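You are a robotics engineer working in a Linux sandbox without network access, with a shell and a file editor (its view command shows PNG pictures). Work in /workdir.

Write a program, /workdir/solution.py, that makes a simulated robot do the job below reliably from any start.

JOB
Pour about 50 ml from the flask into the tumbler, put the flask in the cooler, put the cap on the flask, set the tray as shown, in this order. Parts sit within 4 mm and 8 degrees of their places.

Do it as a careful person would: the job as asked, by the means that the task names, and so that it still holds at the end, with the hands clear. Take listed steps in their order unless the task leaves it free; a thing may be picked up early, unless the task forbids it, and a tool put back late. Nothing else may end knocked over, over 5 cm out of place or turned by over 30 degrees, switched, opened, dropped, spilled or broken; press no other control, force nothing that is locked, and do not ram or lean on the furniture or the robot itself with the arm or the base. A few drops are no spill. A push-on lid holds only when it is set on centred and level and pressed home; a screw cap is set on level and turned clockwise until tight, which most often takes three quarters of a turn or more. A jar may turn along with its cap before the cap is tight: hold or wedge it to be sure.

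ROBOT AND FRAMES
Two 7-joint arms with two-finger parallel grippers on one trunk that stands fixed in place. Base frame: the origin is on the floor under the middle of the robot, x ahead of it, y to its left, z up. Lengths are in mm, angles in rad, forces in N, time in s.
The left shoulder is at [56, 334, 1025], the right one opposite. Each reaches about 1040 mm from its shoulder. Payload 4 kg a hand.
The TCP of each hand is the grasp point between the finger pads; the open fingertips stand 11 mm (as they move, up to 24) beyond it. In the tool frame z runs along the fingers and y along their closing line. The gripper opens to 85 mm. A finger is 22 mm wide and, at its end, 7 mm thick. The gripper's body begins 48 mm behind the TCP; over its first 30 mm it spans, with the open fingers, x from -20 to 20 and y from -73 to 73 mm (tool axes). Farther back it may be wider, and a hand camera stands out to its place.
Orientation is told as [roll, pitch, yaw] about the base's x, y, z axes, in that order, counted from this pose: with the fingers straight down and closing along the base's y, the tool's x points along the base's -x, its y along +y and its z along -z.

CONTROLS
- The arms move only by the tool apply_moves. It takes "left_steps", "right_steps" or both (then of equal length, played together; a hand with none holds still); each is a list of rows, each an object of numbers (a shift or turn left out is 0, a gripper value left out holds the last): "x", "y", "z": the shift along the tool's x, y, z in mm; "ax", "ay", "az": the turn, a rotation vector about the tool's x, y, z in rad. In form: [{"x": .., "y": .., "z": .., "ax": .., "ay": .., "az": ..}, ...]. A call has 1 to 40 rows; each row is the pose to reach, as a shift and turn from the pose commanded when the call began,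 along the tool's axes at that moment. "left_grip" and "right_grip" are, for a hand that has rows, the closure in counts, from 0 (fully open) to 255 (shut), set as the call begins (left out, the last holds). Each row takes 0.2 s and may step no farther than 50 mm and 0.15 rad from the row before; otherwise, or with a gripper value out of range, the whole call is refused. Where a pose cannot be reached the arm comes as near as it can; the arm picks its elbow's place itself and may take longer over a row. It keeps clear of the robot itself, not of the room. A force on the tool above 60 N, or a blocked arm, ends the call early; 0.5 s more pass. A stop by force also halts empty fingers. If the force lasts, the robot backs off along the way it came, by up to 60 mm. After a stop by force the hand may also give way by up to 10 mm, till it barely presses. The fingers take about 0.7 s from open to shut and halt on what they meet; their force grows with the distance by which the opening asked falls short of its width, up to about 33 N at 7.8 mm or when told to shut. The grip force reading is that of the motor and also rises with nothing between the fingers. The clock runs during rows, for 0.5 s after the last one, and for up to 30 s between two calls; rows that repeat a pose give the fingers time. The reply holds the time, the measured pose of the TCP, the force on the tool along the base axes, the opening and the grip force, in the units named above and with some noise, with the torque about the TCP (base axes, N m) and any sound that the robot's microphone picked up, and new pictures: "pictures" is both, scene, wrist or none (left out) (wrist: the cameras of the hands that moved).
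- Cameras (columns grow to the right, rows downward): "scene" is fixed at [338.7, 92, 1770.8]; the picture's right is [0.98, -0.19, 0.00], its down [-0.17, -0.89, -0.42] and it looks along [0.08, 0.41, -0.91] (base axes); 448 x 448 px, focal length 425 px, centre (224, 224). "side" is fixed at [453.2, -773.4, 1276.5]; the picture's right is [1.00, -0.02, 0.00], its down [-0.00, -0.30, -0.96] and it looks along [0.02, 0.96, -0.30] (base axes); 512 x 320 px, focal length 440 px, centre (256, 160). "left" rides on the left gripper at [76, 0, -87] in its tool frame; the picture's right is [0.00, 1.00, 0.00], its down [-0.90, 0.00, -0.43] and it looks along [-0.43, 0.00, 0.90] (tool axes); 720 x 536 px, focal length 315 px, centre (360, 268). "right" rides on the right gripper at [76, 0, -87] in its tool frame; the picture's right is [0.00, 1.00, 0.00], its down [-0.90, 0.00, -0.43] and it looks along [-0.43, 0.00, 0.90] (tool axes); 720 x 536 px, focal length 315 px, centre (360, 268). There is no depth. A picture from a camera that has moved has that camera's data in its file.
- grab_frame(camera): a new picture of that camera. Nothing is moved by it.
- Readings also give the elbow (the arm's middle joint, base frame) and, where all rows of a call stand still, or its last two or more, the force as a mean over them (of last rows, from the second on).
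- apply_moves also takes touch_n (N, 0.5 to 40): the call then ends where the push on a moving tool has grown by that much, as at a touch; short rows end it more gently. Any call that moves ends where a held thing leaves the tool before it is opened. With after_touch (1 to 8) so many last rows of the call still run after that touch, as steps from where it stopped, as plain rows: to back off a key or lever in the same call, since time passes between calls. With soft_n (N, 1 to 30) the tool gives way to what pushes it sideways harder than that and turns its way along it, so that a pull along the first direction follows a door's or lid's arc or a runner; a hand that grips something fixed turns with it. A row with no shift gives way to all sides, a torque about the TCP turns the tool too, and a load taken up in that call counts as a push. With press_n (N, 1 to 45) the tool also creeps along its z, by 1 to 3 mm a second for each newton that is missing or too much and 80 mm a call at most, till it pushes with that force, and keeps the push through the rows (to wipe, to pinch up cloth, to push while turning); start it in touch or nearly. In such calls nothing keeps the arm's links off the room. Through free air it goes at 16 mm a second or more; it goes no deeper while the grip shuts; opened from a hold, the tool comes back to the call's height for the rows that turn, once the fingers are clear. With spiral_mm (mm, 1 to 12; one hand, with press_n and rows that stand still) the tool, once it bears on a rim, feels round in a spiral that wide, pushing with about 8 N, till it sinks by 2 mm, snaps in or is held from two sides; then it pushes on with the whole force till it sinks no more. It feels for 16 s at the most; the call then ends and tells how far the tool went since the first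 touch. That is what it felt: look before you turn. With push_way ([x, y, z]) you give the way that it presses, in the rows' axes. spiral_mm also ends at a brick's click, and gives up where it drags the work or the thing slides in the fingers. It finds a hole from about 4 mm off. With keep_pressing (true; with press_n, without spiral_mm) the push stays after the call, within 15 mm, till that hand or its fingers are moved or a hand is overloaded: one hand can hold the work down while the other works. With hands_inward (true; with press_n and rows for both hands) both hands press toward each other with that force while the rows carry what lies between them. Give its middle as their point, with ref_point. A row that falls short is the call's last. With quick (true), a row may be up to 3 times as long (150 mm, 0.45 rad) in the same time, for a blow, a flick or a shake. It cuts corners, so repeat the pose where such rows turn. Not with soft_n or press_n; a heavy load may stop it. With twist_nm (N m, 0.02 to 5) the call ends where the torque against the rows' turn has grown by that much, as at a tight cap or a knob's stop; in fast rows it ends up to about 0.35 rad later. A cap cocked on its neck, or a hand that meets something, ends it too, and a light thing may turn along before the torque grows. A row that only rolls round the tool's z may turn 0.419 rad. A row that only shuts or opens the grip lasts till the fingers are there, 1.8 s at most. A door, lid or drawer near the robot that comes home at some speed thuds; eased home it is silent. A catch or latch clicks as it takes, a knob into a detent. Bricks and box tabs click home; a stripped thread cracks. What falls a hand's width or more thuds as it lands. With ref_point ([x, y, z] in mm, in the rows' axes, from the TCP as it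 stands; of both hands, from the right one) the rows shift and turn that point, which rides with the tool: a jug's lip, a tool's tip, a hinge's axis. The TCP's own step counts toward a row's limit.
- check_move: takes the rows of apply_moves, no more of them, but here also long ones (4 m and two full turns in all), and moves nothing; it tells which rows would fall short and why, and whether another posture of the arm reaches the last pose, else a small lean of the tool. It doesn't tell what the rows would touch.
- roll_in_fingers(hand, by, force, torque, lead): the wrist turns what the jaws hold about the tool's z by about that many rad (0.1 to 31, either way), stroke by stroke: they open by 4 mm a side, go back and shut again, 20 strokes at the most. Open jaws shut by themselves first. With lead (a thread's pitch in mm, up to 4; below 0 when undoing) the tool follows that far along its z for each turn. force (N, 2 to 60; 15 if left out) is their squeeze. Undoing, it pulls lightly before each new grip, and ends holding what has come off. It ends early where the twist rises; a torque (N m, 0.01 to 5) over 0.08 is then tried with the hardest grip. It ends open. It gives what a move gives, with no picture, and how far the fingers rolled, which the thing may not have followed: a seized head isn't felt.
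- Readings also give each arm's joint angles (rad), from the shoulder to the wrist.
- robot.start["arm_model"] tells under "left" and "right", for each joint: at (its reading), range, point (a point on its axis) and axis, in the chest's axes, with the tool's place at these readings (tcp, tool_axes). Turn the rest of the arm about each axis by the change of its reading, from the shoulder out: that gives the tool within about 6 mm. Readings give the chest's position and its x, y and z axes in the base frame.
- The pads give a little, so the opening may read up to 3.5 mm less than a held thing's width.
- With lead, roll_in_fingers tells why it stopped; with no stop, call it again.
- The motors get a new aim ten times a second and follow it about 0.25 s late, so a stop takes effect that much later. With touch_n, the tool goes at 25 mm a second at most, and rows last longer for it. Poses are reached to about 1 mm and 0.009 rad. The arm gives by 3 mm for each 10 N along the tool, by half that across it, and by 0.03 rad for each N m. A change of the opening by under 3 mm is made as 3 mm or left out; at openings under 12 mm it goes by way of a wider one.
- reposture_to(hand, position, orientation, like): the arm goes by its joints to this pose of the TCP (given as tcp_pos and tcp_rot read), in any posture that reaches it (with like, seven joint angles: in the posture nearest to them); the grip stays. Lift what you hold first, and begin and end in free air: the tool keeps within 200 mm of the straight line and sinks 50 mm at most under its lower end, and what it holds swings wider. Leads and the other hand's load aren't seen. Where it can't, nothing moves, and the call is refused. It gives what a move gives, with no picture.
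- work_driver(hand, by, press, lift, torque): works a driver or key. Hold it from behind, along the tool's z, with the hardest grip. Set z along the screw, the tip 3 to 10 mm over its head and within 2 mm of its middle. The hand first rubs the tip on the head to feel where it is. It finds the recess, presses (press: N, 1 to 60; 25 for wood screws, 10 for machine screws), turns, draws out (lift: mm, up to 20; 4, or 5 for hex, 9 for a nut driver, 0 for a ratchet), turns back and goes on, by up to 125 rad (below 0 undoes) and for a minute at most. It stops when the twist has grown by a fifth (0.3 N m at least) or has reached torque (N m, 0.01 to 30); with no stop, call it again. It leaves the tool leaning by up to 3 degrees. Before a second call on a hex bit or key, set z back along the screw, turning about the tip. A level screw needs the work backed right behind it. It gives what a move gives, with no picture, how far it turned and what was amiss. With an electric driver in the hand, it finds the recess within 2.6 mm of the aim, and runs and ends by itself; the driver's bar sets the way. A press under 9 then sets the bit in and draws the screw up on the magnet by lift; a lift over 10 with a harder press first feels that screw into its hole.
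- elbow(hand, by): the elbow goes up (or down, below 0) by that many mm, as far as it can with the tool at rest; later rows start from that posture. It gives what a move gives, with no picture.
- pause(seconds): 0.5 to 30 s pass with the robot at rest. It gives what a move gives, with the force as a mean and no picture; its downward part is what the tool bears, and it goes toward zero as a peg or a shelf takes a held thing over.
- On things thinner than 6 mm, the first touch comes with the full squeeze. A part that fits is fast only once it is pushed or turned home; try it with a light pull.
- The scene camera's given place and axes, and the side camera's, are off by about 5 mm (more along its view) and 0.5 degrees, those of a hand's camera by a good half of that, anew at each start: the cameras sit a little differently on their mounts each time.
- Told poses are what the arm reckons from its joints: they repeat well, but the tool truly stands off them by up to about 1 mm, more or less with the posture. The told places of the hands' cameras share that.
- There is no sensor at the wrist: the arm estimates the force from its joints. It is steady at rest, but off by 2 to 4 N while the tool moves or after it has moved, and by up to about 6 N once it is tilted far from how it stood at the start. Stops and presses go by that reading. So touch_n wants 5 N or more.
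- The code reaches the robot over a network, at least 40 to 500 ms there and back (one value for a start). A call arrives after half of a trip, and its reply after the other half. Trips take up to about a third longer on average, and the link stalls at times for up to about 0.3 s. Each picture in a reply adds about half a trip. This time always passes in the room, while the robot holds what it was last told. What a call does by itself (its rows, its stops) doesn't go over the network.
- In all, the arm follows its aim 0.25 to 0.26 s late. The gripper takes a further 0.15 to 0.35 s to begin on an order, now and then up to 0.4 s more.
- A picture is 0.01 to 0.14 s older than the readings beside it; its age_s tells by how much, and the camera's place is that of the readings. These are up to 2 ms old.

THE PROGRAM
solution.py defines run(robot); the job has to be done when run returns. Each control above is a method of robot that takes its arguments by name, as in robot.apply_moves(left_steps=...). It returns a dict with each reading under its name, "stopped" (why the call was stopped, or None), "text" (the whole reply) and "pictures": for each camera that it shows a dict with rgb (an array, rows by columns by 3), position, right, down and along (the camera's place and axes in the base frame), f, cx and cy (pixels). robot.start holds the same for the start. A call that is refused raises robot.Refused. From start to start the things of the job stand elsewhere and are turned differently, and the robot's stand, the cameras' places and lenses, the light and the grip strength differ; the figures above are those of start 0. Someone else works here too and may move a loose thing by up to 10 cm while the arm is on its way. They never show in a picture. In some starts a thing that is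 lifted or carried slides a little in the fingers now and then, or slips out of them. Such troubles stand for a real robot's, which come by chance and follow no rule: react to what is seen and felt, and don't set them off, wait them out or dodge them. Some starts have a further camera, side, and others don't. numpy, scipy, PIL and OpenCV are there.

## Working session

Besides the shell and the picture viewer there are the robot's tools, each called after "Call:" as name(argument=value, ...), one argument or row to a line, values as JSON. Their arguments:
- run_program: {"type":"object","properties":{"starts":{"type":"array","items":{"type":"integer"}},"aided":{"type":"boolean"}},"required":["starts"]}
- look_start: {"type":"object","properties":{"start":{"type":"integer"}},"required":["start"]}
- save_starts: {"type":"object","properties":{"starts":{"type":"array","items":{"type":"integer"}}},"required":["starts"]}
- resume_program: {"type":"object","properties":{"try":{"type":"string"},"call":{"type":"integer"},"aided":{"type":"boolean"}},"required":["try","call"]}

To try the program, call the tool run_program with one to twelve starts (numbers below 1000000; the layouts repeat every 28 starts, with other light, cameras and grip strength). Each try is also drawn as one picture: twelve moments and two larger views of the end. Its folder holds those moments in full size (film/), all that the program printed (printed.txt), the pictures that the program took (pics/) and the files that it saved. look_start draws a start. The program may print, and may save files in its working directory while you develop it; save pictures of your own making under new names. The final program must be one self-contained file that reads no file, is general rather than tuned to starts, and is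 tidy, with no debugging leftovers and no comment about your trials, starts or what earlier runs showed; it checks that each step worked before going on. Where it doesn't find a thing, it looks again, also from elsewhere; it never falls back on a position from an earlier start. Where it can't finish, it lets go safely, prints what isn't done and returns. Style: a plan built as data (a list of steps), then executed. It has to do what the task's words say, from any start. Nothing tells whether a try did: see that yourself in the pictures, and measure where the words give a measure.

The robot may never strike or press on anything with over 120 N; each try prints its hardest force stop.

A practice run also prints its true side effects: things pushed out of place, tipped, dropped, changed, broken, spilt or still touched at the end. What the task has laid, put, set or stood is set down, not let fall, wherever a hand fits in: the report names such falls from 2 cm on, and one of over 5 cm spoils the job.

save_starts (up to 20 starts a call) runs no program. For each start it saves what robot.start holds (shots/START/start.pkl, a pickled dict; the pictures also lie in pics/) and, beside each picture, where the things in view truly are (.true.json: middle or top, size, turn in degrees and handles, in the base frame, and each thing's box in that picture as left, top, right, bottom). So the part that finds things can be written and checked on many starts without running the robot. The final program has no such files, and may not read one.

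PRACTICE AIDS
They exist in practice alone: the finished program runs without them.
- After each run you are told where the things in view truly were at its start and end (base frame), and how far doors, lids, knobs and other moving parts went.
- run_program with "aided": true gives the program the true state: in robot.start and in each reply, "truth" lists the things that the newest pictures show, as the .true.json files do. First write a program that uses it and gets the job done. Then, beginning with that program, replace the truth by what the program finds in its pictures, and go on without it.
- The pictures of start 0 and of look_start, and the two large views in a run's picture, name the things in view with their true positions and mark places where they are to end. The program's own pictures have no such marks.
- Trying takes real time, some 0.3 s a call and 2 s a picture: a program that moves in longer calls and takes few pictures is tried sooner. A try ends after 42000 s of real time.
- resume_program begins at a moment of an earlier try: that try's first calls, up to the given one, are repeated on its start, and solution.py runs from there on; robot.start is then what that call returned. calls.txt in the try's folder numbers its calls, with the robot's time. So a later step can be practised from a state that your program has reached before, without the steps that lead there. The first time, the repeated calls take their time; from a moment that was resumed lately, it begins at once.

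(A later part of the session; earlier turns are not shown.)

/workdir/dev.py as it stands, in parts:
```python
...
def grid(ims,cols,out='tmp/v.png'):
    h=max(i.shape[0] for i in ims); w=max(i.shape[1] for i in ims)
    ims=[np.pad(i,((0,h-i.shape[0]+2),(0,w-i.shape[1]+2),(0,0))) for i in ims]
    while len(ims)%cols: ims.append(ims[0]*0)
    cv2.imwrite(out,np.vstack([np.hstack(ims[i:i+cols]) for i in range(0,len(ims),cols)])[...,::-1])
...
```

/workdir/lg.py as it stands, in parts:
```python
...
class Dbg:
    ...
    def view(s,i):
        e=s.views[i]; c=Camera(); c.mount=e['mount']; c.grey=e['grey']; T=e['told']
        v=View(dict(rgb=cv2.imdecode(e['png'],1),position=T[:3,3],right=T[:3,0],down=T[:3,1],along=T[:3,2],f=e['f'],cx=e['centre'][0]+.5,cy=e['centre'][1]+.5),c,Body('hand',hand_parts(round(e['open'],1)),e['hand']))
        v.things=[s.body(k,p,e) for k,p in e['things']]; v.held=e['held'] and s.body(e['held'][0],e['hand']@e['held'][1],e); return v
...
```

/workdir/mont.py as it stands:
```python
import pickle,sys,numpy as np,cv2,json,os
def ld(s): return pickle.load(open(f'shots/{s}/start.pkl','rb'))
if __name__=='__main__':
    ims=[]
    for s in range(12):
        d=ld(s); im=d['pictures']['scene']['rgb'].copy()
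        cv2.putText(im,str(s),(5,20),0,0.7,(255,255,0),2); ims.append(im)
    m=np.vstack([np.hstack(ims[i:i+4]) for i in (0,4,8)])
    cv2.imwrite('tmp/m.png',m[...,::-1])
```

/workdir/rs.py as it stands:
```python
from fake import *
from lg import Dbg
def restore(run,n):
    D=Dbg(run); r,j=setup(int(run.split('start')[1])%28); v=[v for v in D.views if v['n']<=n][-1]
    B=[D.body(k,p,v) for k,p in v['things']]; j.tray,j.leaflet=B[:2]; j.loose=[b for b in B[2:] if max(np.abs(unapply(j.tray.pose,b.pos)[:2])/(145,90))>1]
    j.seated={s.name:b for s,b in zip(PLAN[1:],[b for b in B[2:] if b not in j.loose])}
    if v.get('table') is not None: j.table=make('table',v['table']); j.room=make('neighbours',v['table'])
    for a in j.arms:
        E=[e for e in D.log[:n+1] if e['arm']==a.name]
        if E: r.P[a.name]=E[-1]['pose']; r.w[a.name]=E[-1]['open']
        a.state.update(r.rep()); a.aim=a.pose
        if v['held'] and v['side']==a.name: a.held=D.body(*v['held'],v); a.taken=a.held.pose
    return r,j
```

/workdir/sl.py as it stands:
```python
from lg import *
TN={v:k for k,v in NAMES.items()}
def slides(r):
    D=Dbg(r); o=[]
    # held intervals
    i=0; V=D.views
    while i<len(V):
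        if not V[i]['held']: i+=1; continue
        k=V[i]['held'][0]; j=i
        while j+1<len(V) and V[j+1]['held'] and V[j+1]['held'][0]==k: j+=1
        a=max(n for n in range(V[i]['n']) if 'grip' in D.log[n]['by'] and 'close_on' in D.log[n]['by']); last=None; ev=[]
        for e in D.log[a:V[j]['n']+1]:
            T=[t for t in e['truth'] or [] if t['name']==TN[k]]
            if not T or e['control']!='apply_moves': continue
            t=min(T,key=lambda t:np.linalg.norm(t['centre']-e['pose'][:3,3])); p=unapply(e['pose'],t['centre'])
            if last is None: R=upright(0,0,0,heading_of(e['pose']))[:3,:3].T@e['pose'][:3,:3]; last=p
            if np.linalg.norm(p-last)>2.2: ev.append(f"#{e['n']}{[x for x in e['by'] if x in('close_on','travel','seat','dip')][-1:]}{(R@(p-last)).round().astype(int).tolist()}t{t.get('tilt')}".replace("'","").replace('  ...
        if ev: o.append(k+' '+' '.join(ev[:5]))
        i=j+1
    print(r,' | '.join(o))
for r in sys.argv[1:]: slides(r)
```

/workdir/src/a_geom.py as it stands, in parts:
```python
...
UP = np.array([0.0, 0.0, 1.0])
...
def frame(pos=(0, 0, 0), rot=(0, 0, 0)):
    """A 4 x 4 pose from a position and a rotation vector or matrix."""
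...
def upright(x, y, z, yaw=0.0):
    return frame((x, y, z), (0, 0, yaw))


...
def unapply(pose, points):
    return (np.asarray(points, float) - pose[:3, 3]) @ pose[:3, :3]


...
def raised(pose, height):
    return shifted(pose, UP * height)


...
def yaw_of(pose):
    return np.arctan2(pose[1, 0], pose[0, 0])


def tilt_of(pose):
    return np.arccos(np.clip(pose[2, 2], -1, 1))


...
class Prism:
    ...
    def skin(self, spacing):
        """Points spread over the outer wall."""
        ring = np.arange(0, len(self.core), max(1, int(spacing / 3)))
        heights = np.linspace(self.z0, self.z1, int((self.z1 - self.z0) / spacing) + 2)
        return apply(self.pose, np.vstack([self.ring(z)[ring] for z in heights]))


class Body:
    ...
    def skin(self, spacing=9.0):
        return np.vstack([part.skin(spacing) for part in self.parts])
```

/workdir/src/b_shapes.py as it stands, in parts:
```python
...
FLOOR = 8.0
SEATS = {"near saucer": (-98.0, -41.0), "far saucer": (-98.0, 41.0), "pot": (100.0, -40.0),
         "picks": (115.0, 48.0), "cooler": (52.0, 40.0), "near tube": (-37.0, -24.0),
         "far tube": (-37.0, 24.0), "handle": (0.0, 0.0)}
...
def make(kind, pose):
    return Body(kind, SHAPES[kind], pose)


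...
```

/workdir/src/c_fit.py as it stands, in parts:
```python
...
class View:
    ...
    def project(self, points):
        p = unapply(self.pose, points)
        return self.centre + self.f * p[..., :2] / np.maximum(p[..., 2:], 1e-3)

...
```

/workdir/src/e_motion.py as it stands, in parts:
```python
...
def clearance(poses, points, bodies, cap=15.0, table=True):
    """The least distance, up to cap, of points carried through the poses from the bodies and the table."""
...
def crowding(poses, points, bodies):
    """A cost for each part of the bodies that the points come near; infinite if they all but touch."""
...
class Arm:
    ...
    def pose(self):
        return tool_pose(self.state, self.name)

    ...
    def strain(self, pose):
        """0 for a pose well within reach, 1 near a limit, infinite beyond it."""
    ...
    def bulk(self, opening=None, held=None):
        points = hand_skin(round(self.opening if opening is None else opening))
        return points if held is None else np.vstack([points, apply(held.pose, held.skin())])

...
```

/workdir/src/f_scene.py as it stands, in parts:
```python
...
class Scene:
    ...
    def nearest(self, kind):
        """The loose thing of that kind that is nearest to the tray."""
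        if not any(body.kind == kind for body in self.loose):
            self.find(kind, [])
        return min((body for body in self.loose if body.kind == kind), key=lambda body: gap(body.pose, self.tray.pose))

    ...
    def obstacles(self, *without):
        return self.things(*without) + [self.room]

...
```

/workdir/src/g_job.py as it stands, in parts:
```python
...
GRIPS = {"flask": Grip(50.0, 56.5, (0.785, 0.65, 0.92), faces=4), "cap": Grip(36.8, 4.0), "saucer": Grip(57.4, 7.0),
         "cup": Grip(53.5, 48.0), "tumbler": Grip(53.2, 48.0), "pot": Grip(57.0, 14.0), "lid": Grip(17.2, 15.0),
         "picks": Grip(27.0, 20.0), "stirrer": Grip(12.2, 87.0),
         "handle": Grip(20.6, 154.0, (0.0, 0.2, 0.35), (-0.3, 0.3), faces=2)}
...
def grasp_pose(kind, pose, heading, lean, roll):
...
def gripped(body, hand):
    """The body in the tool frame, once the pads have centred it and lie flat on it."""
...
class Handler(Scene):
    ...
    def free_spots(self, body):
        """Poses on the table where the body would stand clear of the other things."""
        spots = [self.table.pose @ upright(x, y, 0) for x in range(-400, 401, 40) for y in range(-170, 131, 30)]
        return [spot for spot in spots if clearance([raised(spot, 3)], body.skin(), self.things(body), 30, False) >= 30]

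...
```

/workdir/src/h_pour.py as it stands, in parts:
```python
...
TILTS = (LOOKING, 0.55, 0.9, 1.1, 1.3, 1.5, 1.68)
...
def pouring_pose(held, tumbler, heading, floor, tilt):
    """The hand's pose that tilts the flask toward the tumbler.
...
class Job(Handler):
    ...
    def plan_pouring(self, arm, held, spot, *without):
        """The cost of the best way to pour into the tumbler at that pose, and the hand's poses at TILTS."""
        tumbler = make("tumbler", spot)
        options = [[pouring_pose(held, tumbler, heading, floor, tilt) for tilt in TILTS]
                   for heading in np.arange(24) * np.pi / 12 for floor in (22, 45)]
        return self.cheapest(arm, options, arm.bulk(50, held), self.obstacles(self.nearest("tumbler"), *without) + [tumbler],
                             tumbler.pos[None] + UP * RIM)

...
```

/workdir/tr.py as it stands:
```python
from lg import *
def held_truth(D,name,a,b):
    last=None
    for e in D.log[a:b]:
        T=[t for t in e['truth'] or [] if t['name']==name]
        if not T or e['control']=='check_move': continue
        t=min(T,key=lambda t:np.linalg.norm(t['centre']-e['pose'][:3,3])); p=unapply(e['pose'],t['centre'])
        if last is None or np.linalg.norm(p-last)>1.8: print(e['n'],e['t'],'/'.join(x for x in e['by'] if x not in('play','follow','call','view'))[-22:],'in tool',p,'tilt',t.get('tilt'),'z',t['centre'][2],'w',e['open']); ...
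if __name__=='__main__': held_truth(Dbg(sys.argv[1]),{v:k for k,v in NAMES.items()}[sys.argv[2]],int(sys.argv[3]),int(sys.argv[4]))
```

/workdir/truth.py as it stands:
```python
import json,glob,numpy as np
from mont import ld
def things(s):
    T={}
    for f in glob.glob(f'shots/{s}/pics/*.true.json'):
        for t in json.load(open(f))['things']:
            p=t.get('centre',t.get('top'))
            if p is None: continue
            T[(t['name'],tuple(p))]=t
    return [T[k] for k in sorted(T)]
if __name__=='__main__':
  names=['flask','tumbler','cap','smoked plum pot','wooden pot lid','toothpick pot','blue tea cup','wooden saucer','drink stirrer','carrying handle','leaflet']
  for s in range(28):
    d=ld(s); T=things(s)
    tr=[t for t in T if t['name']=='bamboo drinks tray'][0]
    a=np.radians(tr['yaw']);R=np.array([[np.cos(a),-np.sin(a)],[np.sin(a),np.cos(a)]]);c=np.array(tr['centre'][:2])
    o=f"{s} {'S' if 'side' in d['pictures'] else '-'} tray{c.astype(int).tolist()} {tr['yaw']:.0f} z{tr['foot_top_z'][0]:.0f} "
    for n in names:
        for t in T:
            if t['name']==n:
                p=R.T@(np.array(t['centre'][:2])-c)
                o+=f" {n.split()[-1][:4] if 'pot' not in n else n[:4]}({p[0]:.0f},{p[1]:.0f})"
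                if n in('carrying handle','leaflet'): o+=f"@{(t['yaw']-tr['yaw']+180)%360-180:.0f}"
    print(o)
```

```bash
cd /workdir && cat > t52.py <<'E'
from rs import *
r,j=restore('013_start52',33)
fl=j.nearest('flask'); tu=j.nearest('tumbler'); arm=j.workers[0]
print('table',j.table.pos,yaw_of(j.table.pose),'tray',yaw_of(j.tray.pose),'leaflet',yaw_of(j.leaflet.pose))
held = gripped(fl, grasp_pose("flask", fl.pose, 0.0, GRIPS["flask"].leans[0], 0.0))
S=j.free_spots(tu); print(len(S))
for s in [tu.pose]+S:
    print(unapply(j.table.pose,s[:3,3]).round(), s[:3,3].round(), j.plan_pouring(arm,held,s,fl)[0])
import truth
print(truth.things(24))
E
python3 t52.py | cut -c1-1500; python3 lg.py 013_start52 20 50 | cut -c1-200
```

```text
table [ 524.6 -506.6  739.9] -2.363211037660551 tray -2.2032111040613436 leaflet -2.378403815322951
16
[300. 124.   0.] [ 398. -806.  740.] inf
[-400.   70.    0.] [ 859. -276.  740.] inf
[-400.  100.    0.] [ 880. -297.  740.] inf
[-400.  130.    0.] [ 901. -318.  740.] inf
[-360.   70.    0.] [ 830. -304.  740.] inf
[-360.  100.   -0.] [ 851. -325.  740.] inf
[-360.  130.   -0.] [ 872. -346.  740.] inf
[-320.   70.   -0.] [ 802. -332.  740.] inf
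[-320.  100.    0.] [ 823. -353.  740.] inf
[-280.   40.    0.] [ 752. -339.  740.] inf
[320. 100.   0.] [ 367. -803.  740.] inf
[320. 130.   0.] [ 388. -824.  740.] inf
[360. 100.  -0.] [ 338. -831.  740.] inf
[360. 130.   0.] [ 360. -852.  740.] inf
[400.  70.   0.] [ 289. -837.  740.] inf
[400. 100.   0.] [ 310. -859.  740.] inf
[400. 130.   0.] [ 331. -880.  740.] inf
[{'name': 'bamboo drinks tray', 'centre': [478.0, -462.0, 760.0], 'size': [290.0, 180.0, 40.0], 'yaw': -126.0, 'tilt': 0, 'foot_top_z': [740.0, 780.0], 'box': [0, 65, 204, 272]}, {'name': 'blue tea cup', 'centre': [793.0, -435.0, 774.0], 'size': [54.0, 53.0, 68.0], 'yaw': -166.0, 'tilt': 0, 'foot_top_z': [740.0, 808.0], 'box': [132, 328, 178, 371]}, {'name': 'cap', 'centre': [247.0, -582.0, 748.0], 'size': [37.0, 37.0, 17.0], 'yaw': -60.0, 'tilt': 0, 'foot_top_z': [740.0, 757.0]}, {'name': 'carrying handle', 'centre': [728.0, -187.0, 833.0], 'size': [21.0, 149.0, 176.0], 'yaw': -123.0, 'tilt': 0, 'foot_top_z': [745.0, 920.0], 'box': [241, 291, 301, 397]}, {'name': 'cooler', 'top': [479.0, -528.0, 748.0], 'size': [56.0, 56.0], 'yaw': 54.0}, {'name': 'drink stirrer', 'centre': [686.0, -207.0, 799.0], 'size': [13.0, 13.0, 108.0], 'yaw': -123.0, 'tilt': 0, 'foot_top_z': [745.0, 853.0], 'box': [254, 298, 269, 329]}, {'name': 'drink stirrer', 'centre': [726.0, -233.0, 799.0], 'size': [13.0, 13.0, 108.0], 'yaw': -123.0, 'tilt': 0, 'foot_top_z': [745.0, 853.0]}, {'name': 'flask', 'centre': [143.0, -615.0, 809.0], 'size': [50.0, 50.0, 138.0], 'yaw': -40.0, 'tilt': 0, 'foot_top_z': [740.0, 878.0]}, {'name': 'leaflet', 'centre': [615.0, -657.0, 873.0], 'size': [420.0, 193.0, 265.0], 'yaw': -136.0, 'tilt': 0, 'foot_top_z': [740.0, 1005.0], 'box': [0, 195, 150, 442]}, {'name': 'smoked plum pot', 'centre': [323.0, -629.0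, 758.0], 'size': [58.0, 58.0, 36.0], 'yaw': -102.0, 'tilt': 0, 'foot_
20 r survey/look view[5]
21 r <genexpr>/can_follow check_move  [ 612.2 -190.3 1003.5] w85.1 F[0.5, -0.4, -1.2] 
22 r go/travel  {'right_grip': 2} [ 701.9 -288.7  997.3] w85.1 F[-1.3, -1.1, -2.3] 
23 r survey/look view[6]
24 r <genexpr>/can_follow check_move  [ 701.9 -288.7  997.3] w85.1 F[-1.3, -1.1, -2.3] 
25 r go/travel  {'right_grip': 2} [ 217.4 -665.6  972.5] w85.1 F[-0.2, -1.6, -3.0] 
26 r find/look view[7]
27 r <genexpr>/can_follow check_move  [ 217.4 -665.6  972.5] w85.1 F[-0.2, -1.6, -3.0] 
28 r go/travel  {'right_grip': 2} [  62.8 -611.3  929.6] w85.1 F[0.3, -1.7, -1.6] 
29 r gauge_flask/look view[8]
30 r <genexpr>/can_follow check_move  [  62.8 -611.3  929.6] w85.1 F[0.3, -1.7, -1.6] 
31 r go/travel  {'right_grip': 2} [ 227.2 -500.   869.7] w85.1 F[-0.3, -0.8, 1.2] 
32 r gauge_flask/look view[9]
33 r travel/lift_elbow elbow {'hand': 'right', 'by': 60.65891156602265} [ 227.1 -499.8  869.9] w85.1 F[0.5, -2.6, 0.5] 
34 r <genexpr>/can_follow check_move  [ 227.1 -499.8  869.9] w85.1 F[0.5, -2.6, 0.5] 
35 r <genexpr>/can_follow check_move  [ 227.1 -499.8  869.9] w85.1 F[0.5, -2.6, 0.5] 
36 r <genexpr>/can_follow check_move  [ 227.1 -499.8  869.9] w85.1 F[0.5, -2.6, 0.5] 
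37 r <genexpr>/can_follow check_move  [ 227.1 -499.8  869.9] w85.1 F[0.5, -2.6, 0.5] 
38 r <genexpr>/can_follow check_move  [ 227.1 -499.8  869.9] w85.1 F[0.5, -2.6, 0.5] 
39 r <genexpr>/can_follow check_move  [ 227.1 -499.8  869.9] w85.1 F[0.5, -2.6, 0.5] 
40 r <genexpr>/can_follow check_move  [ 227.1 -499.8  869.9] w85.1 F[0.5, -2.6, 0.5] 
41 r <genexpr>/can_follow check_move  [ 227.1 -499.8  869.9] w85.1 F[0.5, -2.6, 0.5] 
42 r <genexpr>/can_follow check_move  [ 227.1 -499.8  869.9] w85.1 F[0.5, -2.6, 0.5] 
43 r <genexpr>/can_follow check_move  [ 227.1 -499.8  869.9] w85.1 F[0.5, -2.6, 0.5] 
44 r <genexpr>/can_follow check_move  [ 227.1 -499.8  869.9] w85.1 F[0.5, -2.6, 0.5] 
45 r <genexpr>/can_follow check_move  [ 227.1 -499.8  869.9] w85.1 F[0.5, -2.6, 0.5] 
46 r <genexpr>/can_follow check_move  [ 227.1 -499.8  869.9] w85.1 F[0.5, -2.6, 0.5] 
47 r <genexpr>/can_follow check_move  [ 227.1 -499.8  869.9] w85.1 F[0.5, -2.6, 0.5] 
48 r <genexpr>/can_follow check_move  [ 227.1 -499.8  869.9] w85.1 F[0.5, -2.6, 0.5] 
49 r <genexpr>/can_follow check_move  [ 227.1 -499.8  869.9] w85.1 F[0.5, -2.6, 0.5] 
```

```bash
cd /workdir && cat > t52.py <<'E'
from rs import *
r,j=restore('013_start52',33)
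fl=j.nearest('flask'); tu=j.nearest('tumbler'); arm=j.workers[0]
held = gripped(fl, grasp_pose("flask", fl.pose, 0.0, GRIPS["flask"].leans[0], 0.0))
S=j.free_spots(tu)
for s in [tu.pose,S[6],S[8],S[13]]:
    t=make('tumbler',s); print(s[:3,3])
    for h in np.arange(24)*np.pi/12:
      for floor in (45,):
        P=[pouring_pose(held,t,h,floor,tilt) for tilt in TILTS]
        st=[arm.strain(p) for p in P]
        if max(st)<np.inf:
            O=j.obstacles(tu,fl)+[t]
            print(round(h,2),np.array(st),[(b.kind) for b in O if crowding(P,arm.bulk(50,held),[b])==np.inf],[(b.kind) for b in O if crowding([raised(P[0],x) for x in range(50,180,25)],arm.bulk(50,held),[b])==np.inf])
E
python3 t52.py | cut -c1-200
```

```text
[ 398.2 -805.9  739.8]
0.0 [0.1 0.  0.  0.  0.  0.3 0.9] ['leaflet', 'neighbours'] []
0.26 [0.4 0.2 0.  0.  0.  0.  0.3] ['leaflet', 'neighbours'] []
0.52 [0.6 0.4 0.2 0.1 0.  0.  0. ] ['leaflet', 'neighbours'] ['neighbours']
0.79 [0.8 0.6 0.4 0.3 0.3 0.2 0.1] ['leaflet', 'neighbours'] ['neighbours']
3.67 [0.7 0.6 0.4 0.3 0.2 0.1 0.1] ['leaflet', 'neighbours'] ['leaflet']
3.93 [0.5 0.4 0.1 0.  0.  0.  0. ] ['leaflet', 'neighbours'] ['leaflet']
4.19 [0.3 0.1 0.  0.  0.  0.  0.4] ['leaflet', 'neighbours'] []
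4.45 [0.1 0.  0.  0.  0.  0.4 1. ] ['leaflet', 'neighbours'] []
[ 801.6 -331.8  739.9]
[ 752.1 -338.5  739.9]
[ 288.9 -837.3  739.8]
0.0 [0.3 0.1 0.  0.  0.  0.  0.2] ['neighbours'] ['neighbours']
0.26 [0.6 0.4 0.1 0.  0.  0.  0. ] ['neighbours'] ['neighbours']
0.52 [0.7 0.6 0.4 0.3 0.2 0.1 0. ] ['neighbours'] ['neighbours']
3.4 [0.8 0.6 0.4 0.3 0.2 0.2 0.1] ['leaflet', 'neighbours'] ['neighbours']
3.67 [0.6 0.4 0.2 0.1 0.  0.  0. ] ['leaflet', 'neighbours'] []
3.93 [0.4 0.2 0.  0.  0.  0.  0.1] ['neighbours'] []
4.19 [0.2 0.  0.  0.  0.  0.1 0.6] ['neighbours'] []
4.45 [0.  0.  0.  0.  0.  0.5 1.1] ['neighbours'] []
6.02 [0.1 0.  0.  0.  0.  0.2 0.7] ['neighbours'] ['neighbours']
```

Call:
look_start(
  start=52,
)

```text
time_s: 0.0
left_tcp_pos: [374.4, -38.0, 1132.6]
left_tcp_rot: [-0.002, -0.002, 0.0]
left_wrist_force: [0.0, 0.0, 0.0]
left_wrist_torque: [0.0, 0.0, 0.0]
left_grip_width: 85.1
left_grip_force: 0.0
left_joint angles: [0.923, 0.415, 0.112, 1.052, -0.045, 1.674, 2.316]
left_elbow: [167.1, 197.1, 1409.0]
right_tcp_pos: [367.0, -494.1, 1095.3]
right_tcp_rot: [0.0, -0.002, 0.001]
right_wrist_force: [0.0, 0.0, 0.0]
right_wrist_torque: [0.0, 0.0, 0.0]
right_grip_width: 85.1
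right_grip_force: 0.0
right_joint angles: [-0.07, 0.08, 0.471, 1.623, -0.038, 1.445, -2.597]
right_elbow: [95.9, -338.9, 1443.8]
chest position: [-0.1, 0.2, 1024.9]
chest axes: [[1.0, -0.0002, 0.0], [0.0002, 1.0, 0.0], [0.0, 0.0, 1.0]]
pictures: runs/014_start52/pics/000_scene.png, runs/014_start52/pics/000_right.png, runs/014_start52/pics/000_left.png, runs/014_start52/pics/000_side.png
```

View /workdir/runs/014_start52/pics/000_scene.png

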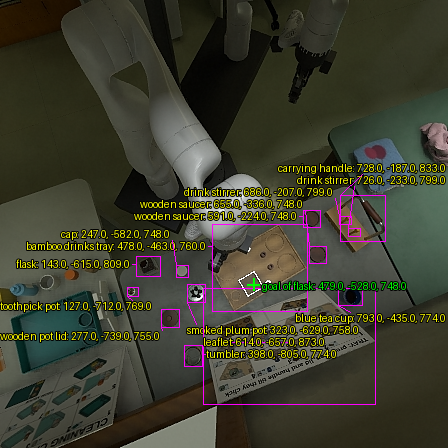

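View /workdir/runs/014_start52/pics/000_side.png

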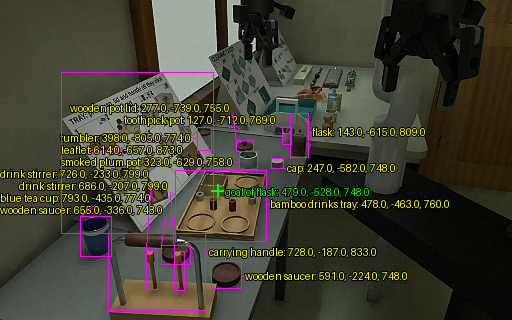

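```bash
cd /workdir && cat > t52.py <<'E'
from rs import *
r,j=restore('013_start52',33)
fl=j.nearest('flask'); tu=j.nearest('tumbler'); arm=j.workers[0]
held = gripped(fl, grasp_pose("flask", fl.pose, 0.0, GRIPS["flask"].leans[0], 0.0))
t=time.time()
for b in j.things(): print(b.kind,unapply(j.table.pose,b.pos).round())
spots=[j.table.pose @ upright(x, y, 0) for x in range(-400, 401, 25) for y in range(-180, 131, 25)]
S=[(s,clearance([raised(s,3)],tu.skin(),j.things(tu),30,False)) for s in spots]
S=[(s,c) for s,c in S if c>=12]; print(len(S),time.time()-t)
for s,c in S:
    p=j.plan_pouring(arm,held,s,fl)[0]
    if p<9: print(unapply(j.table.pose,s[:3,3]).round(),round(c),round(p,2))
print(time.time()-t)
for k in ('pot','near saucer','far saucer'):
    print(k,j.plan_pouring(arm,held,j.tray.pose@upright(*SEATS[k],FLOOR),fl)[0])
E
python3 t52.py | cut -c1-200
```

```text
tray [  2. -64.  -0.]
leaflet [40. 75.  0.]
block [-352.  -82.    0.]
handle [-369.  -86.    5.]
stirrer [-325. -100.    5.]
stirrer [-335.  -54.    5.]
cup [-242.  137.   -0.]
pot [229. -54.  -0.]
cap [ 251. -141.    0.]
lid [339.  -8.   0.]
saucer [-213.  -30.   -0.]
saucer [-246. -155.   -0.]
tumbler [300. 124.   0.]
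flask [ 343. -184.   -0.]
picks [ 427. -132.    0.]
78 0.3865339756011963
[-200. -105.   -0.] 16 1.03
[-175. -180.    0.] 22 0.86
[-175. -155.   -0.] 18 0.88
[-175. -130.   -0.] 17 0.92
[-175. -105.    0.] 13 1.02
[  75. -180.    0.] 12 1.5
[ 100. -180.   -0.] 16 1.62
[ 125. -180.   -0.] 20 1.6
[ 150. -180.   -0.] 24 1.7
[ 175. -180.   -0.] 29 1.66
[175.  20.   0.] 15 0.97
[ 200. -180.   -0.] 22 1.72
[200.  20.   0.] 26 1.02
[225.  20.  -0.] 21 0.99
[250.  20.  -0.] 24 0.94
[275.  -5.   0.] 12 0.97
[275.  20.  -0.] 18 1.15
[275.  45.   0.] 14 1.34
[ 300. -105.    0.] 19 1.24
[300. -80.  -0.] 21 1.18
[300.  45.   0.] 14 1.91
[ 325. -105.   -0.] 29 1.17
[325. -80.  -0.] 22 1.13
[ 350. -105.   -0.] 26 1.19
[350. -80.  -0.] 21 1.06
[ 375. -105.   -0.] 21 1.84
[375. -80.   0.] 29 1.97
[400. -80.   0.] 20 2.29
28.586078643798828
pot 1.1973045789164205
near saucer 0.8723612299240482
far saucer 1.0692487137272881
```

```bash
cd /workdir && cat c9.py; cat lg.py; for r in runs/013_start*; do echo $r $(grep -E "^level|^poured" $r/printed.txt | tr '\n' ' '); done
```

```text
from lg import *
np.set_printoptions(precision=2)
def disc_score(v,tum,z,r,arc=True):
    a=np.linspace(0,2*np.pi,72,endpoint=False); n=np.c_[np.cos(a),np.sin(a),0*a]
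    p=tum.pos+n*r+UP*z
    t=(tum.pos[2]+68-p[:,2])/(v.eye[2]-p[:,2]); q=p+t[:,None]*(v.eye-p)
    ok=np.linalg.norm((q-tum.pos)[:,:2],axis=1)<23
    i,o=v.project(p-n*.5),v.project(p+n*.5); ok&=v.shows(i)&v.shows(o)
    if ok.sum()<8: return 0
    d=v.sample(v.tones,o[ok][None])[0]-v.sample(v.tones,i[ok][None])[0]
    return np.mean(np.tanh(d[:,0]-d[:,1]))
for r in ('011_start5','011_start0','011_start1'):
    D=Dbg(r); idx=[i for i,v in enumerate(D.views) if v['by'][-1]=='pour_test' or v['by'][-2:]==['pour_test','look']]
    Z=np.arange(15,55,.5); R=np.arange(19,25.5,.25); S=[]
    for i in [idx[k] for k in (2,4,7,8)]:
        v=D.view(i); tum=[b for b in v.things if b.kind=='tumbler'][0]
        tum,s=fit(tum,[v],(2,2,0,0,0,0),reach=3.)
        s_=np.array([[disc_score(v,tum,z,rr) for z in Z] for rr in R]); S.append(s_)
        print(r,i,'%.2f'%s,tum.pos,'z at r=21,22,23:',[(float(Z[s_[k].argmax()]),round(float(s_[k].max()),2)) for k in (8,12,16)],'free',[(float(R[a]),float(Z[b])) for a,b in [np.unravel_index(s_.argmax(),s_.shape)]])
    s_=sum(S); a,b=np.unravel_index(s_.argmax(),s_.shape); print('joint',R[a],Z[b])
    V=[D.view(idx[k]) for k in (5,6)]; fl=[b for b in V[0].things if b.kind=='flask'][0]
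    for l in (35,42,49):
        j,s=fit(make('juice',raised(fl.pose,l)),V,(1.5,1.5,8,0,0,.05),[b for b in V[0].things if b is not fl],reach=8.); print('  flask',D.views[idx[5]]['level'].round(1),j.pos-fl.pos,'%.2f'%s)
from dev import *
import sys
np.set_printoptions(precision=1)
class Dbg:
    def __init__(s,r):
        s.r=r; d=L(f'runs/{r}/dbg.pkl'); s.log,s.views,s.fits=d['log'],d['views'],d['fits']
    def view(s,i):
        e=s.views[i]; c=Camera(); c.mount=e['mount']; c.grey=e['grey']; T=e['told']
        v=View(dict(rgb=cv2.imdecode(e['png'],1),position=T[:3,3],right=T[:3,0],down=T[:3,1],along=T[:3,2],f=e['f'],cx=e['centre'][0]+.5,cy=e['centre'][1]+.5),c,Body('hand',hand_parts(round(e['open'],1)),e['hand']))
        v.things=[s.body(k,p,e) for k,p in e['things']]; v.held=e['held'] and s.body(e['held'][0],e['hand']@e['held'][1],e); return v
    def body(s,k,p,e): return filled_flask(p,e['level']) if k=='flask' else make(k,p)
    def show(s,a,b):
        for e in s.log[a:b]:
            by=[x for x in e['by'] if x not in('play','follow','call','view','<module>')][-2:]
            o=f"{e['n']} {e['arm'][0]} {'/'.join(by)} "
            if e['control']=='grab_frame':
                i=[k for k,v in enumerate(s.views) if v['n']==e['n']]; o+=f'view{i}'
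                for f in s.fits:
                    if f['views']==i: d=inverse(f['before'])@f['after']; o+=f" {f['kind']} {f['s']:.2f} {f['after'][:3,3]-f['before'][:3,3]} {np.degrees(np.linalg.norm(rotvec_of(d))):.1f}d"
            else: o+=f"{e['control'] if e['control']!='apply_moves' else ''} {e['opt'] or ''} {e['pose'][:3,3]} w{e['open']} F{e['force']} {e['extra'] or ''}"
            print(o)
    def pics(s,idx,cols=3,sc=.9,crop=None,over=True):
        ims=[]
        for i in idx:
            v=s.view(i); F=[f for f in s.fits if f['views']==[i]]
            B=[s.body(f['kind'],f['after'],s.views[i]) for f in F if f['kind']!='tray'][-1:] if over else []
            im=overlay(v,B,[t for t in v.things if not B or gap(t.pose,B[0].pose)>9],sc=sc,crop=crop,flip=True); cv2.putText(im,str(i),(5,20),0,.7,(255,255,0),2); ims.append(im)
        grid(ims,cols)
if __name__=='__main__':
    D=Dbg(sys.argv[1]); a=list(map(int,sys.argv[2:]))
    for x,y in zip(a[::2],a[1::2]): D.show(x,y)
runs/013_start30 level 62.33459375267819 [-0.4 -0.4 60.9] 0.5600763052786846 poured 0.0 of 125.0 poured 51.0 of 75.1
runs/013_start31 level 62.02768234778409 [-0.8 -0.4 60.8] 0.49491500690723633 poured 0.0 of 124.8 poured 45.9 of 74.5
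runs/013_start35 level 71.09243958704246 [-0.8 0.7 73.3] 0.5568690976911008 poured 0.0 of 151.9 poured 60.6 of 101.4
runs/013_start37 level 72.8749070564055 [-1.5 1.4 75.4] 0.4339615377257725 poured 0.0 of 156.4 poured 43.4 of 105.8 poured 48.5 of 98.2
runs/013_start52 level 63.66070379302471 [-6.5 0.9 51.9] 0.5690843743424898
runs/013_start60 level 62.60064839986535 [-1.7 0.9 63.4] 0.5150761861777963
runs/013_start63 level 53.96689594930376 [-0.6 0.5 56.2] 0.5867029892469875 poured 0.0 of 115.0 poured 48.5 of 64.9
runs/013_start66 level 73.70491543751677 [ 0. -1.8 73.8] 0.5112837457001579 poured 0.0 of 153.0 poured 48.5 of 102.9
runs/013_start69 level 64.23446133473499 [-0.3 0.2 63.6] 0.6032189437113686
runs/013_start71 level 61.30268222427037 [-0.2 -0.8 61.5] 0.5201659725605013 poured 0.0 of 126.3 poured 46.8 of 76.0
runs/013_start73 level 69.15550412504058 [ 2.1 2.8 73.6] 0.5338982281722287 poured 0.0 of 152.5 poured 46.8 of 102.2
runs/013_start74 level 70.98829481977555 [-1.6 0.7 72.5] 0.5055759518390578 poured 0.0 of 150.2 poured 42.6 of 99.5 poured 48.5 of 91.2
```

```bash
cd /workdir && python3 - <<'E'
from lg import *
ims=[]
for r in ('013_start35','013_start66','013_start74'):
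    D=Dbg(r); idx=[i for i,v in enumerate(D.views) if v['by'][-2:]==['aim_flask','watch']]
    g=[i for i,v in enumerate(D.views) if 'gauge_flask' in v['by']]
    print(r,idx,g)
    for i in idx[1:2]:
        v=D.view(i); tum=[b for b in v.things if b.kind=='tumbler'][0]
        c=v.project(tum.pos+UP*50); im=cv2.getRectSubPix(enh(v.rgb),(130,130),tuple(map(float,c))); ims.append(cv2.resize(im[::-1,::-1],None,fx=3,fy=3,interpolation=cv2.INTER_CUBIC))
    for i in g:
        v=D.view(i); fl=[b for b in v.things if b.kind=='flask'][0]
        c=v.project(fl.pos+UP*65); im=cv2.getRectSubPix(enh(v.rgb),(195,195),tuple(map(float,c))); ims.append(cv2.resize(im[::-1,::-1],None,fx=2,fy=2,interpolation=cv2.INTER_CUBIC))
grid(ims,3)
E
python3 sl.py 013_start35 | head; python3 tr.py 013_start35 flask 50 66
```

```text
013_start35 [14, 15] [10, 11]
013_start66 [14, 15] [10, 11]
013_start74 [14, 15, 16] [10, 11]
013_start35 flask #66[seat][0,0,-3]t2
50 129.8 take_flask/take/move in tool [-6.9  1.1  5.6] tilt 0 z 809.0 w 62.2
52 133.4 close_on/rise/move in tool [-7.7 -0.5  6.4] tilt 0 z 826.0 w 48.1
```

View /workdir/tmp/v.png

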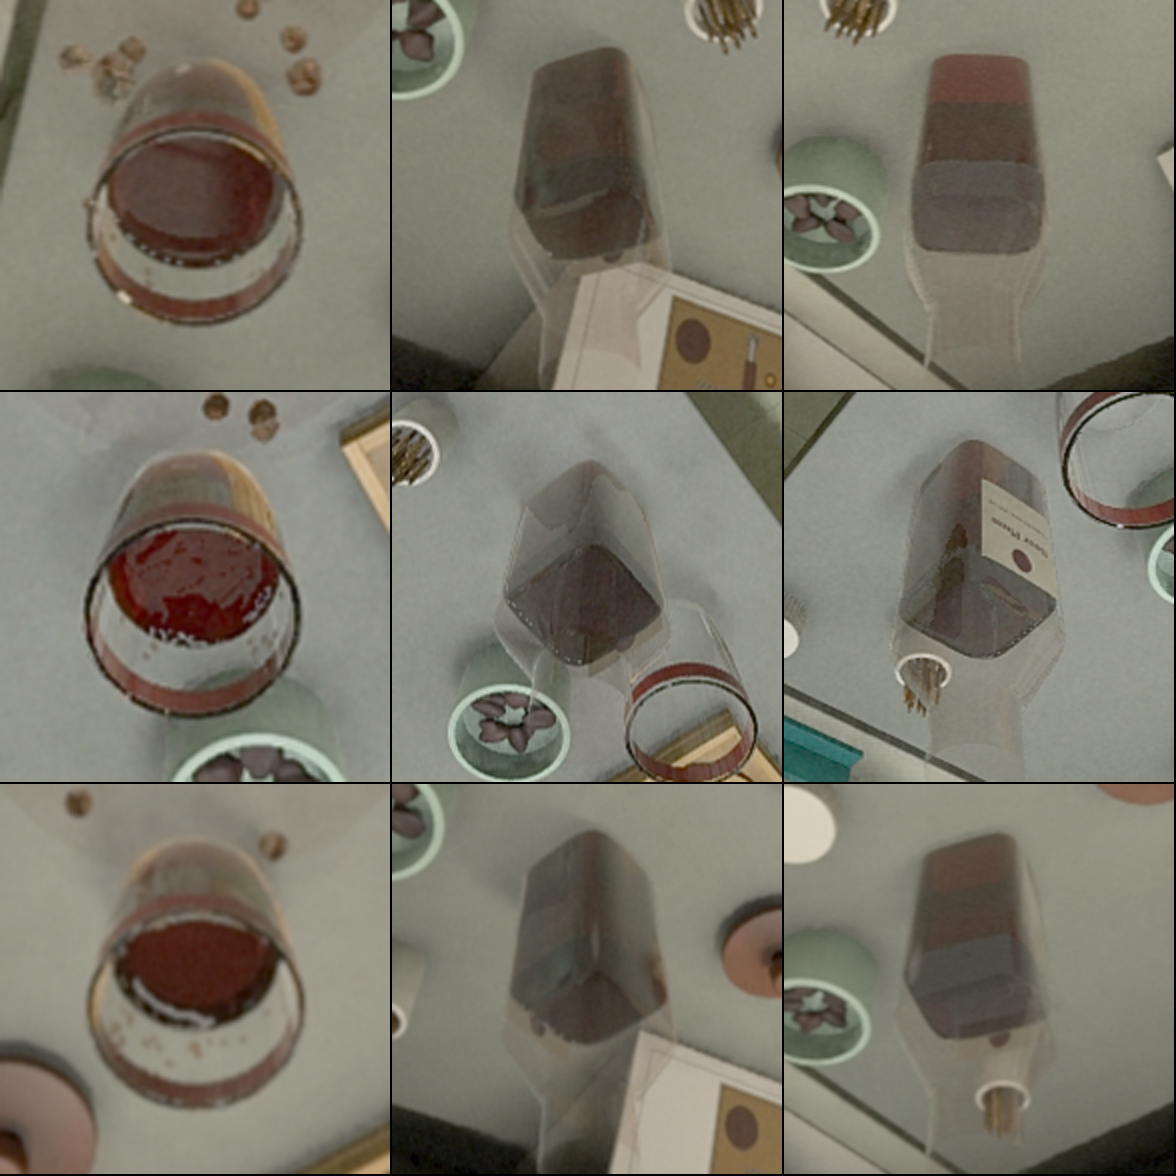

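```bash
cd /workdir && python3 - <<'E'
from lg import *
np.set_printoptions(precision=3)
for s in (35,66,74,37,73,30,31,71,63):
    D=Dbg(f'013_start{s}')
    idx=[i for i,v in enumerate(D.views) if v['held'] and v['held'][0]=='flask'][:4]
    print(s,[ (D.views[i]['held'][1][:3,3].round(1).tolist(), round(float(np.arctan2(D.views[i]['held'][1][0,2],-D.views[i]['held'][1][2,2])),3)) for i in idx])
    dips=[e for e in D.log if 'dip' in e['by']]
    for k,e in enumerate(dips[:2]):
        st=e['steps']; H=D.views[idx[2]]['held'][1]
        P=[e['aim']@frame([x[c] for c in 'xyz'],[x['a'+c] for c in 'xyz'])@H for x in st]
        prev=D.log[e['n']-1]
        print('   ',len(st),'dt %.1f'%(e['t']-prev['t']),'max tilt %.3f'%max(tilt_of(p) for p in P),'end cmd %.3f meas %.3f'%(tilt_of(P[-1]),tilt_of(e['pose']@H)),'q',e['q'].round(2))
E
```

```text
35 [([-62.0, 0.1, 47.2], 0.921), ([-62.0, 0.1, 47.2], 0.921), ([-62.0, 0.1, 47.2], 0.921), ([-62.0, 0.1, 47.2], 0.921)]Traceback (most recent call last):
  File "<stdin>", line 12, in <module>
TypeError: unsupported operand type(s) for -: 'float' and 'NoneType'
```

```bash
cd /workdir && python3 - <<'E'
from lg import *
np.set_printoptions(precision=3)
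for s in (35,66,74,37,73,30,31,71,63):
    D=Dbg(f'013_start{s}')
    idx=[i for i,v in enumerate(D.views) if v['held'] and v['held'][0]=='flask'][:4]
    print(s,[ (D.views[i]['held'][1][:3,3].round(1).tolist(), round(float(np.arctan2(D.views[i]['held'][1][0,2],-D.views[i]['held'][1][2,2])),3)) for i in idx[::3]])
    dips=[e for e in D.log if 'dip' in e['by']]
    for k,e in enumerate(dips[:2]):
        st=e['steps']; H=D.views[idx[2]]['held'][1]
        P=[e['aim']@frame([x[c] for c in 'xyz'],[x['a'+c] for c in 'xyz'])@H for x in st]
        prev=[p for p in D.log[:e['n']] if p['t']][-1]
        print('   ',len(st),'dt %.1f'%(e['t']-prev['t']),'max tilt %.3f'%max(tilt_of(p) for p in P),'end cmd %.3f meas %.3f'%(tilt_of(P[-1]),tilt_of(e['pose']@H)),'q',e['q'].round(2))
E
```

```text
35 [([-62.0, 0.1, 47.2], 0.921), ([-62.0, 0.1, 47.2], 0.921)]Traceback (most recent call last):
  File "<stdin>", line 12, in <module>
AttributeError: 'list' object has no attribute 'round'. Did you mean: 'count'?
```

```bash
cd /workdir && cat > dp.py <<'E'
from lg import *
np.set_printoptions(precision=2)
for r in sys.argv[1:]:
    D=Dbg(r)
    idx=[i for i,v in enumerate(D.views) if v['held'] and v['held'][0]=='flask'][:4]
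    print(r,[ (D.views[i]['held'][1][:3,3].round(1).tolist(), round(float(np.arctan2(D.views[i]['held'][1][0,2],-D.views[i]['held'][1][2,2])),3)) for i in idx[::3]])
    dips=[e for e in D.log if 'dip' in e['by']]
    for k,e in enumerate(dips[:2]):
        st=e['steps']; H=D.views[idx[2]]['held'][1]
        P=[e['aim']@frame([x[c] for c in 'xyz'],[x['a'+c] for c in 'xyz'])@H for x in st]
        prev=[p for p in D.log[:e['n']] if p['t']][-1]
        print('   ',len(st),'dt %.1f'%(e['t']-prev['t']),'max tilt %.3f'%max(tilt_of(p) for p in P),'end cmd %.3f meas %.3f'%(tilt_of(P[-1]),tilt_of(e['pose']@H)),'q',np.array(e['q']))
E
python3 dp.py 013_start{35,66,74,37,73,30,31,71,63}
```

```text
013_start35 [([-62.0, 0.1, 47.2], 0.921), ([-62.0, 0.1, 47.2], 0.921)]
    19 dt 5.8 max tilt 1.232 end cmd 1.232 meas 1.232 q [ 0.06  0.89  0.49  1.31  2.92 -1.29 -2.48]
    29 dt 6.5 max tilt 1.510 end cmd 1.000 meas 1.002 q [ 0.23  0.81  0.83  1.55  2.57 -1.12 -2.15]
013_start66 [([-62.3, 0.2, 46.9], 0.921), ([-62.3, 0.2, 46.9], 0.921)]
    19 dt 5.5 max tilt 1.229 end cmd 1.229 meas 1.225 q [-0.15  0.78 -0.51  1.6   0.16  1.06 -0.88]
    29 dt 6.4 max tilt 1.507 end cmd 1.000 meas 0.999 q [-0.05  0.62 -0.43  1.76  0.24  0.88 -1.01]
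013_start74 [([-61.8, 0.0, 47.2], 0.92), ([-61.8, 0.0, 47.2], 0.92)]
    19 dt 5.8 max tilt 1.236 end cmd 1.236 meas 1.240 q [ 0.34  0.93  0.57  1.26  2.96 -1.2  -1.95]
    29 dt 6.6 max tilt 1.514 end cmd 1.000 meas 0.995 q [ 0.41  0.9   0.92  1.4   2.49 -1.19 -1.55]
013_start37 [([-48.6, 0.1, 63.8], 0.653), ([-48.6, 0.1, 63.8], 0.653)]
    19 dt 6.1 max tilt 1.222 end cmd 1.222 meas 1.222 q [-0.99  0.7  -0.71  2.11  0.94  1.18  0.15]
    29 dt 6.7 max tilt 1.499 end cmd 1.000 meas 0.999 q [-1.25  0.56 -0.83  2.15  0.84  1.02  0.37]
013_start73 [([-56.3, -0.4, 55.6], 0.789), ([-56.3, -0.4, 55.6], 0.789)]
    19 dt 5.9 max tilt 1.231 end cmd 1.231 meas 1.227 q [ 0.19  0.91  0.56  1.34 -0.06  1.21  1.05]
    29 dt 6.6 max tilt 1.508 end cmd 1.000 meas 1.004 q [ 0.09  0.77  0.5   1.46 -0.17  1.08  1.18]
013_start30 [([-55.7, -0.0, 56.3], 0.787), ([-55.4, -0.4, 60.5], 0.737)]
    20 dt 6.6 max tilt 1.293 end cmd 1.293 meas 1.296 q [ 0.56  1.17  1.03  1.11 -1.28  1.73 -0.67]
    29 dt 6.8 max tilt 1.575 end cmd 1.000 meas 0.992 q [ 0.73  1.04  1.04  1.19 -1.03  1.5  -0.79]
013_start31 [([-62.3, -0.2, 47.3], 0.925), ([-62.3, -0.2, 47.3], 0.925)]
    20 dt 5.9 max tilt 1.293 end cmd 1.293 meas 1.293 q [-0.42  0.99 -0.83  1.39 -2.75 -1.22  1.97]
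    29 dt 6.5 max tilt 1.575 end cmd 1.000 meas 1.001 q [-0.41  0.88 -0.97  1.58 -2.44 -1.11  1.64]
013_start71 [([-55.5, -0.3, 55.8], 0.785), ([-55.5, -0.3, 55.8], 0.785)]
    20 dt 5.9 max tilt 1.290 end cmd 1.290 meas 1.293 q [-0.06  0.96 -0.65  1.39  0.91  1.44  0.48]
    29 dt 6.4 max tilt 1.572 end cmd 1.000 meas 0.994 q [-0.3   0.87 -0.82  1.49  0.81  1.26  0.59]
013_start63 [([-61.5, 0.0, 47.3], 0.92), ([-61.5, 0.0, 47.3], 0.92)]
    20 dt 5.8 max tilt 1.300 end cmd 1.300 meas 1.300 q [ 0.09  0.94  0.53  1.25  2.92 -1.36 -2.48]
    29 dt 6.5 max tilt 1.599 end cmd 1.000 meas 1.002 q [ 0.21  0.79  0.8   1.55  2.6  -1.11 -2.18]
```

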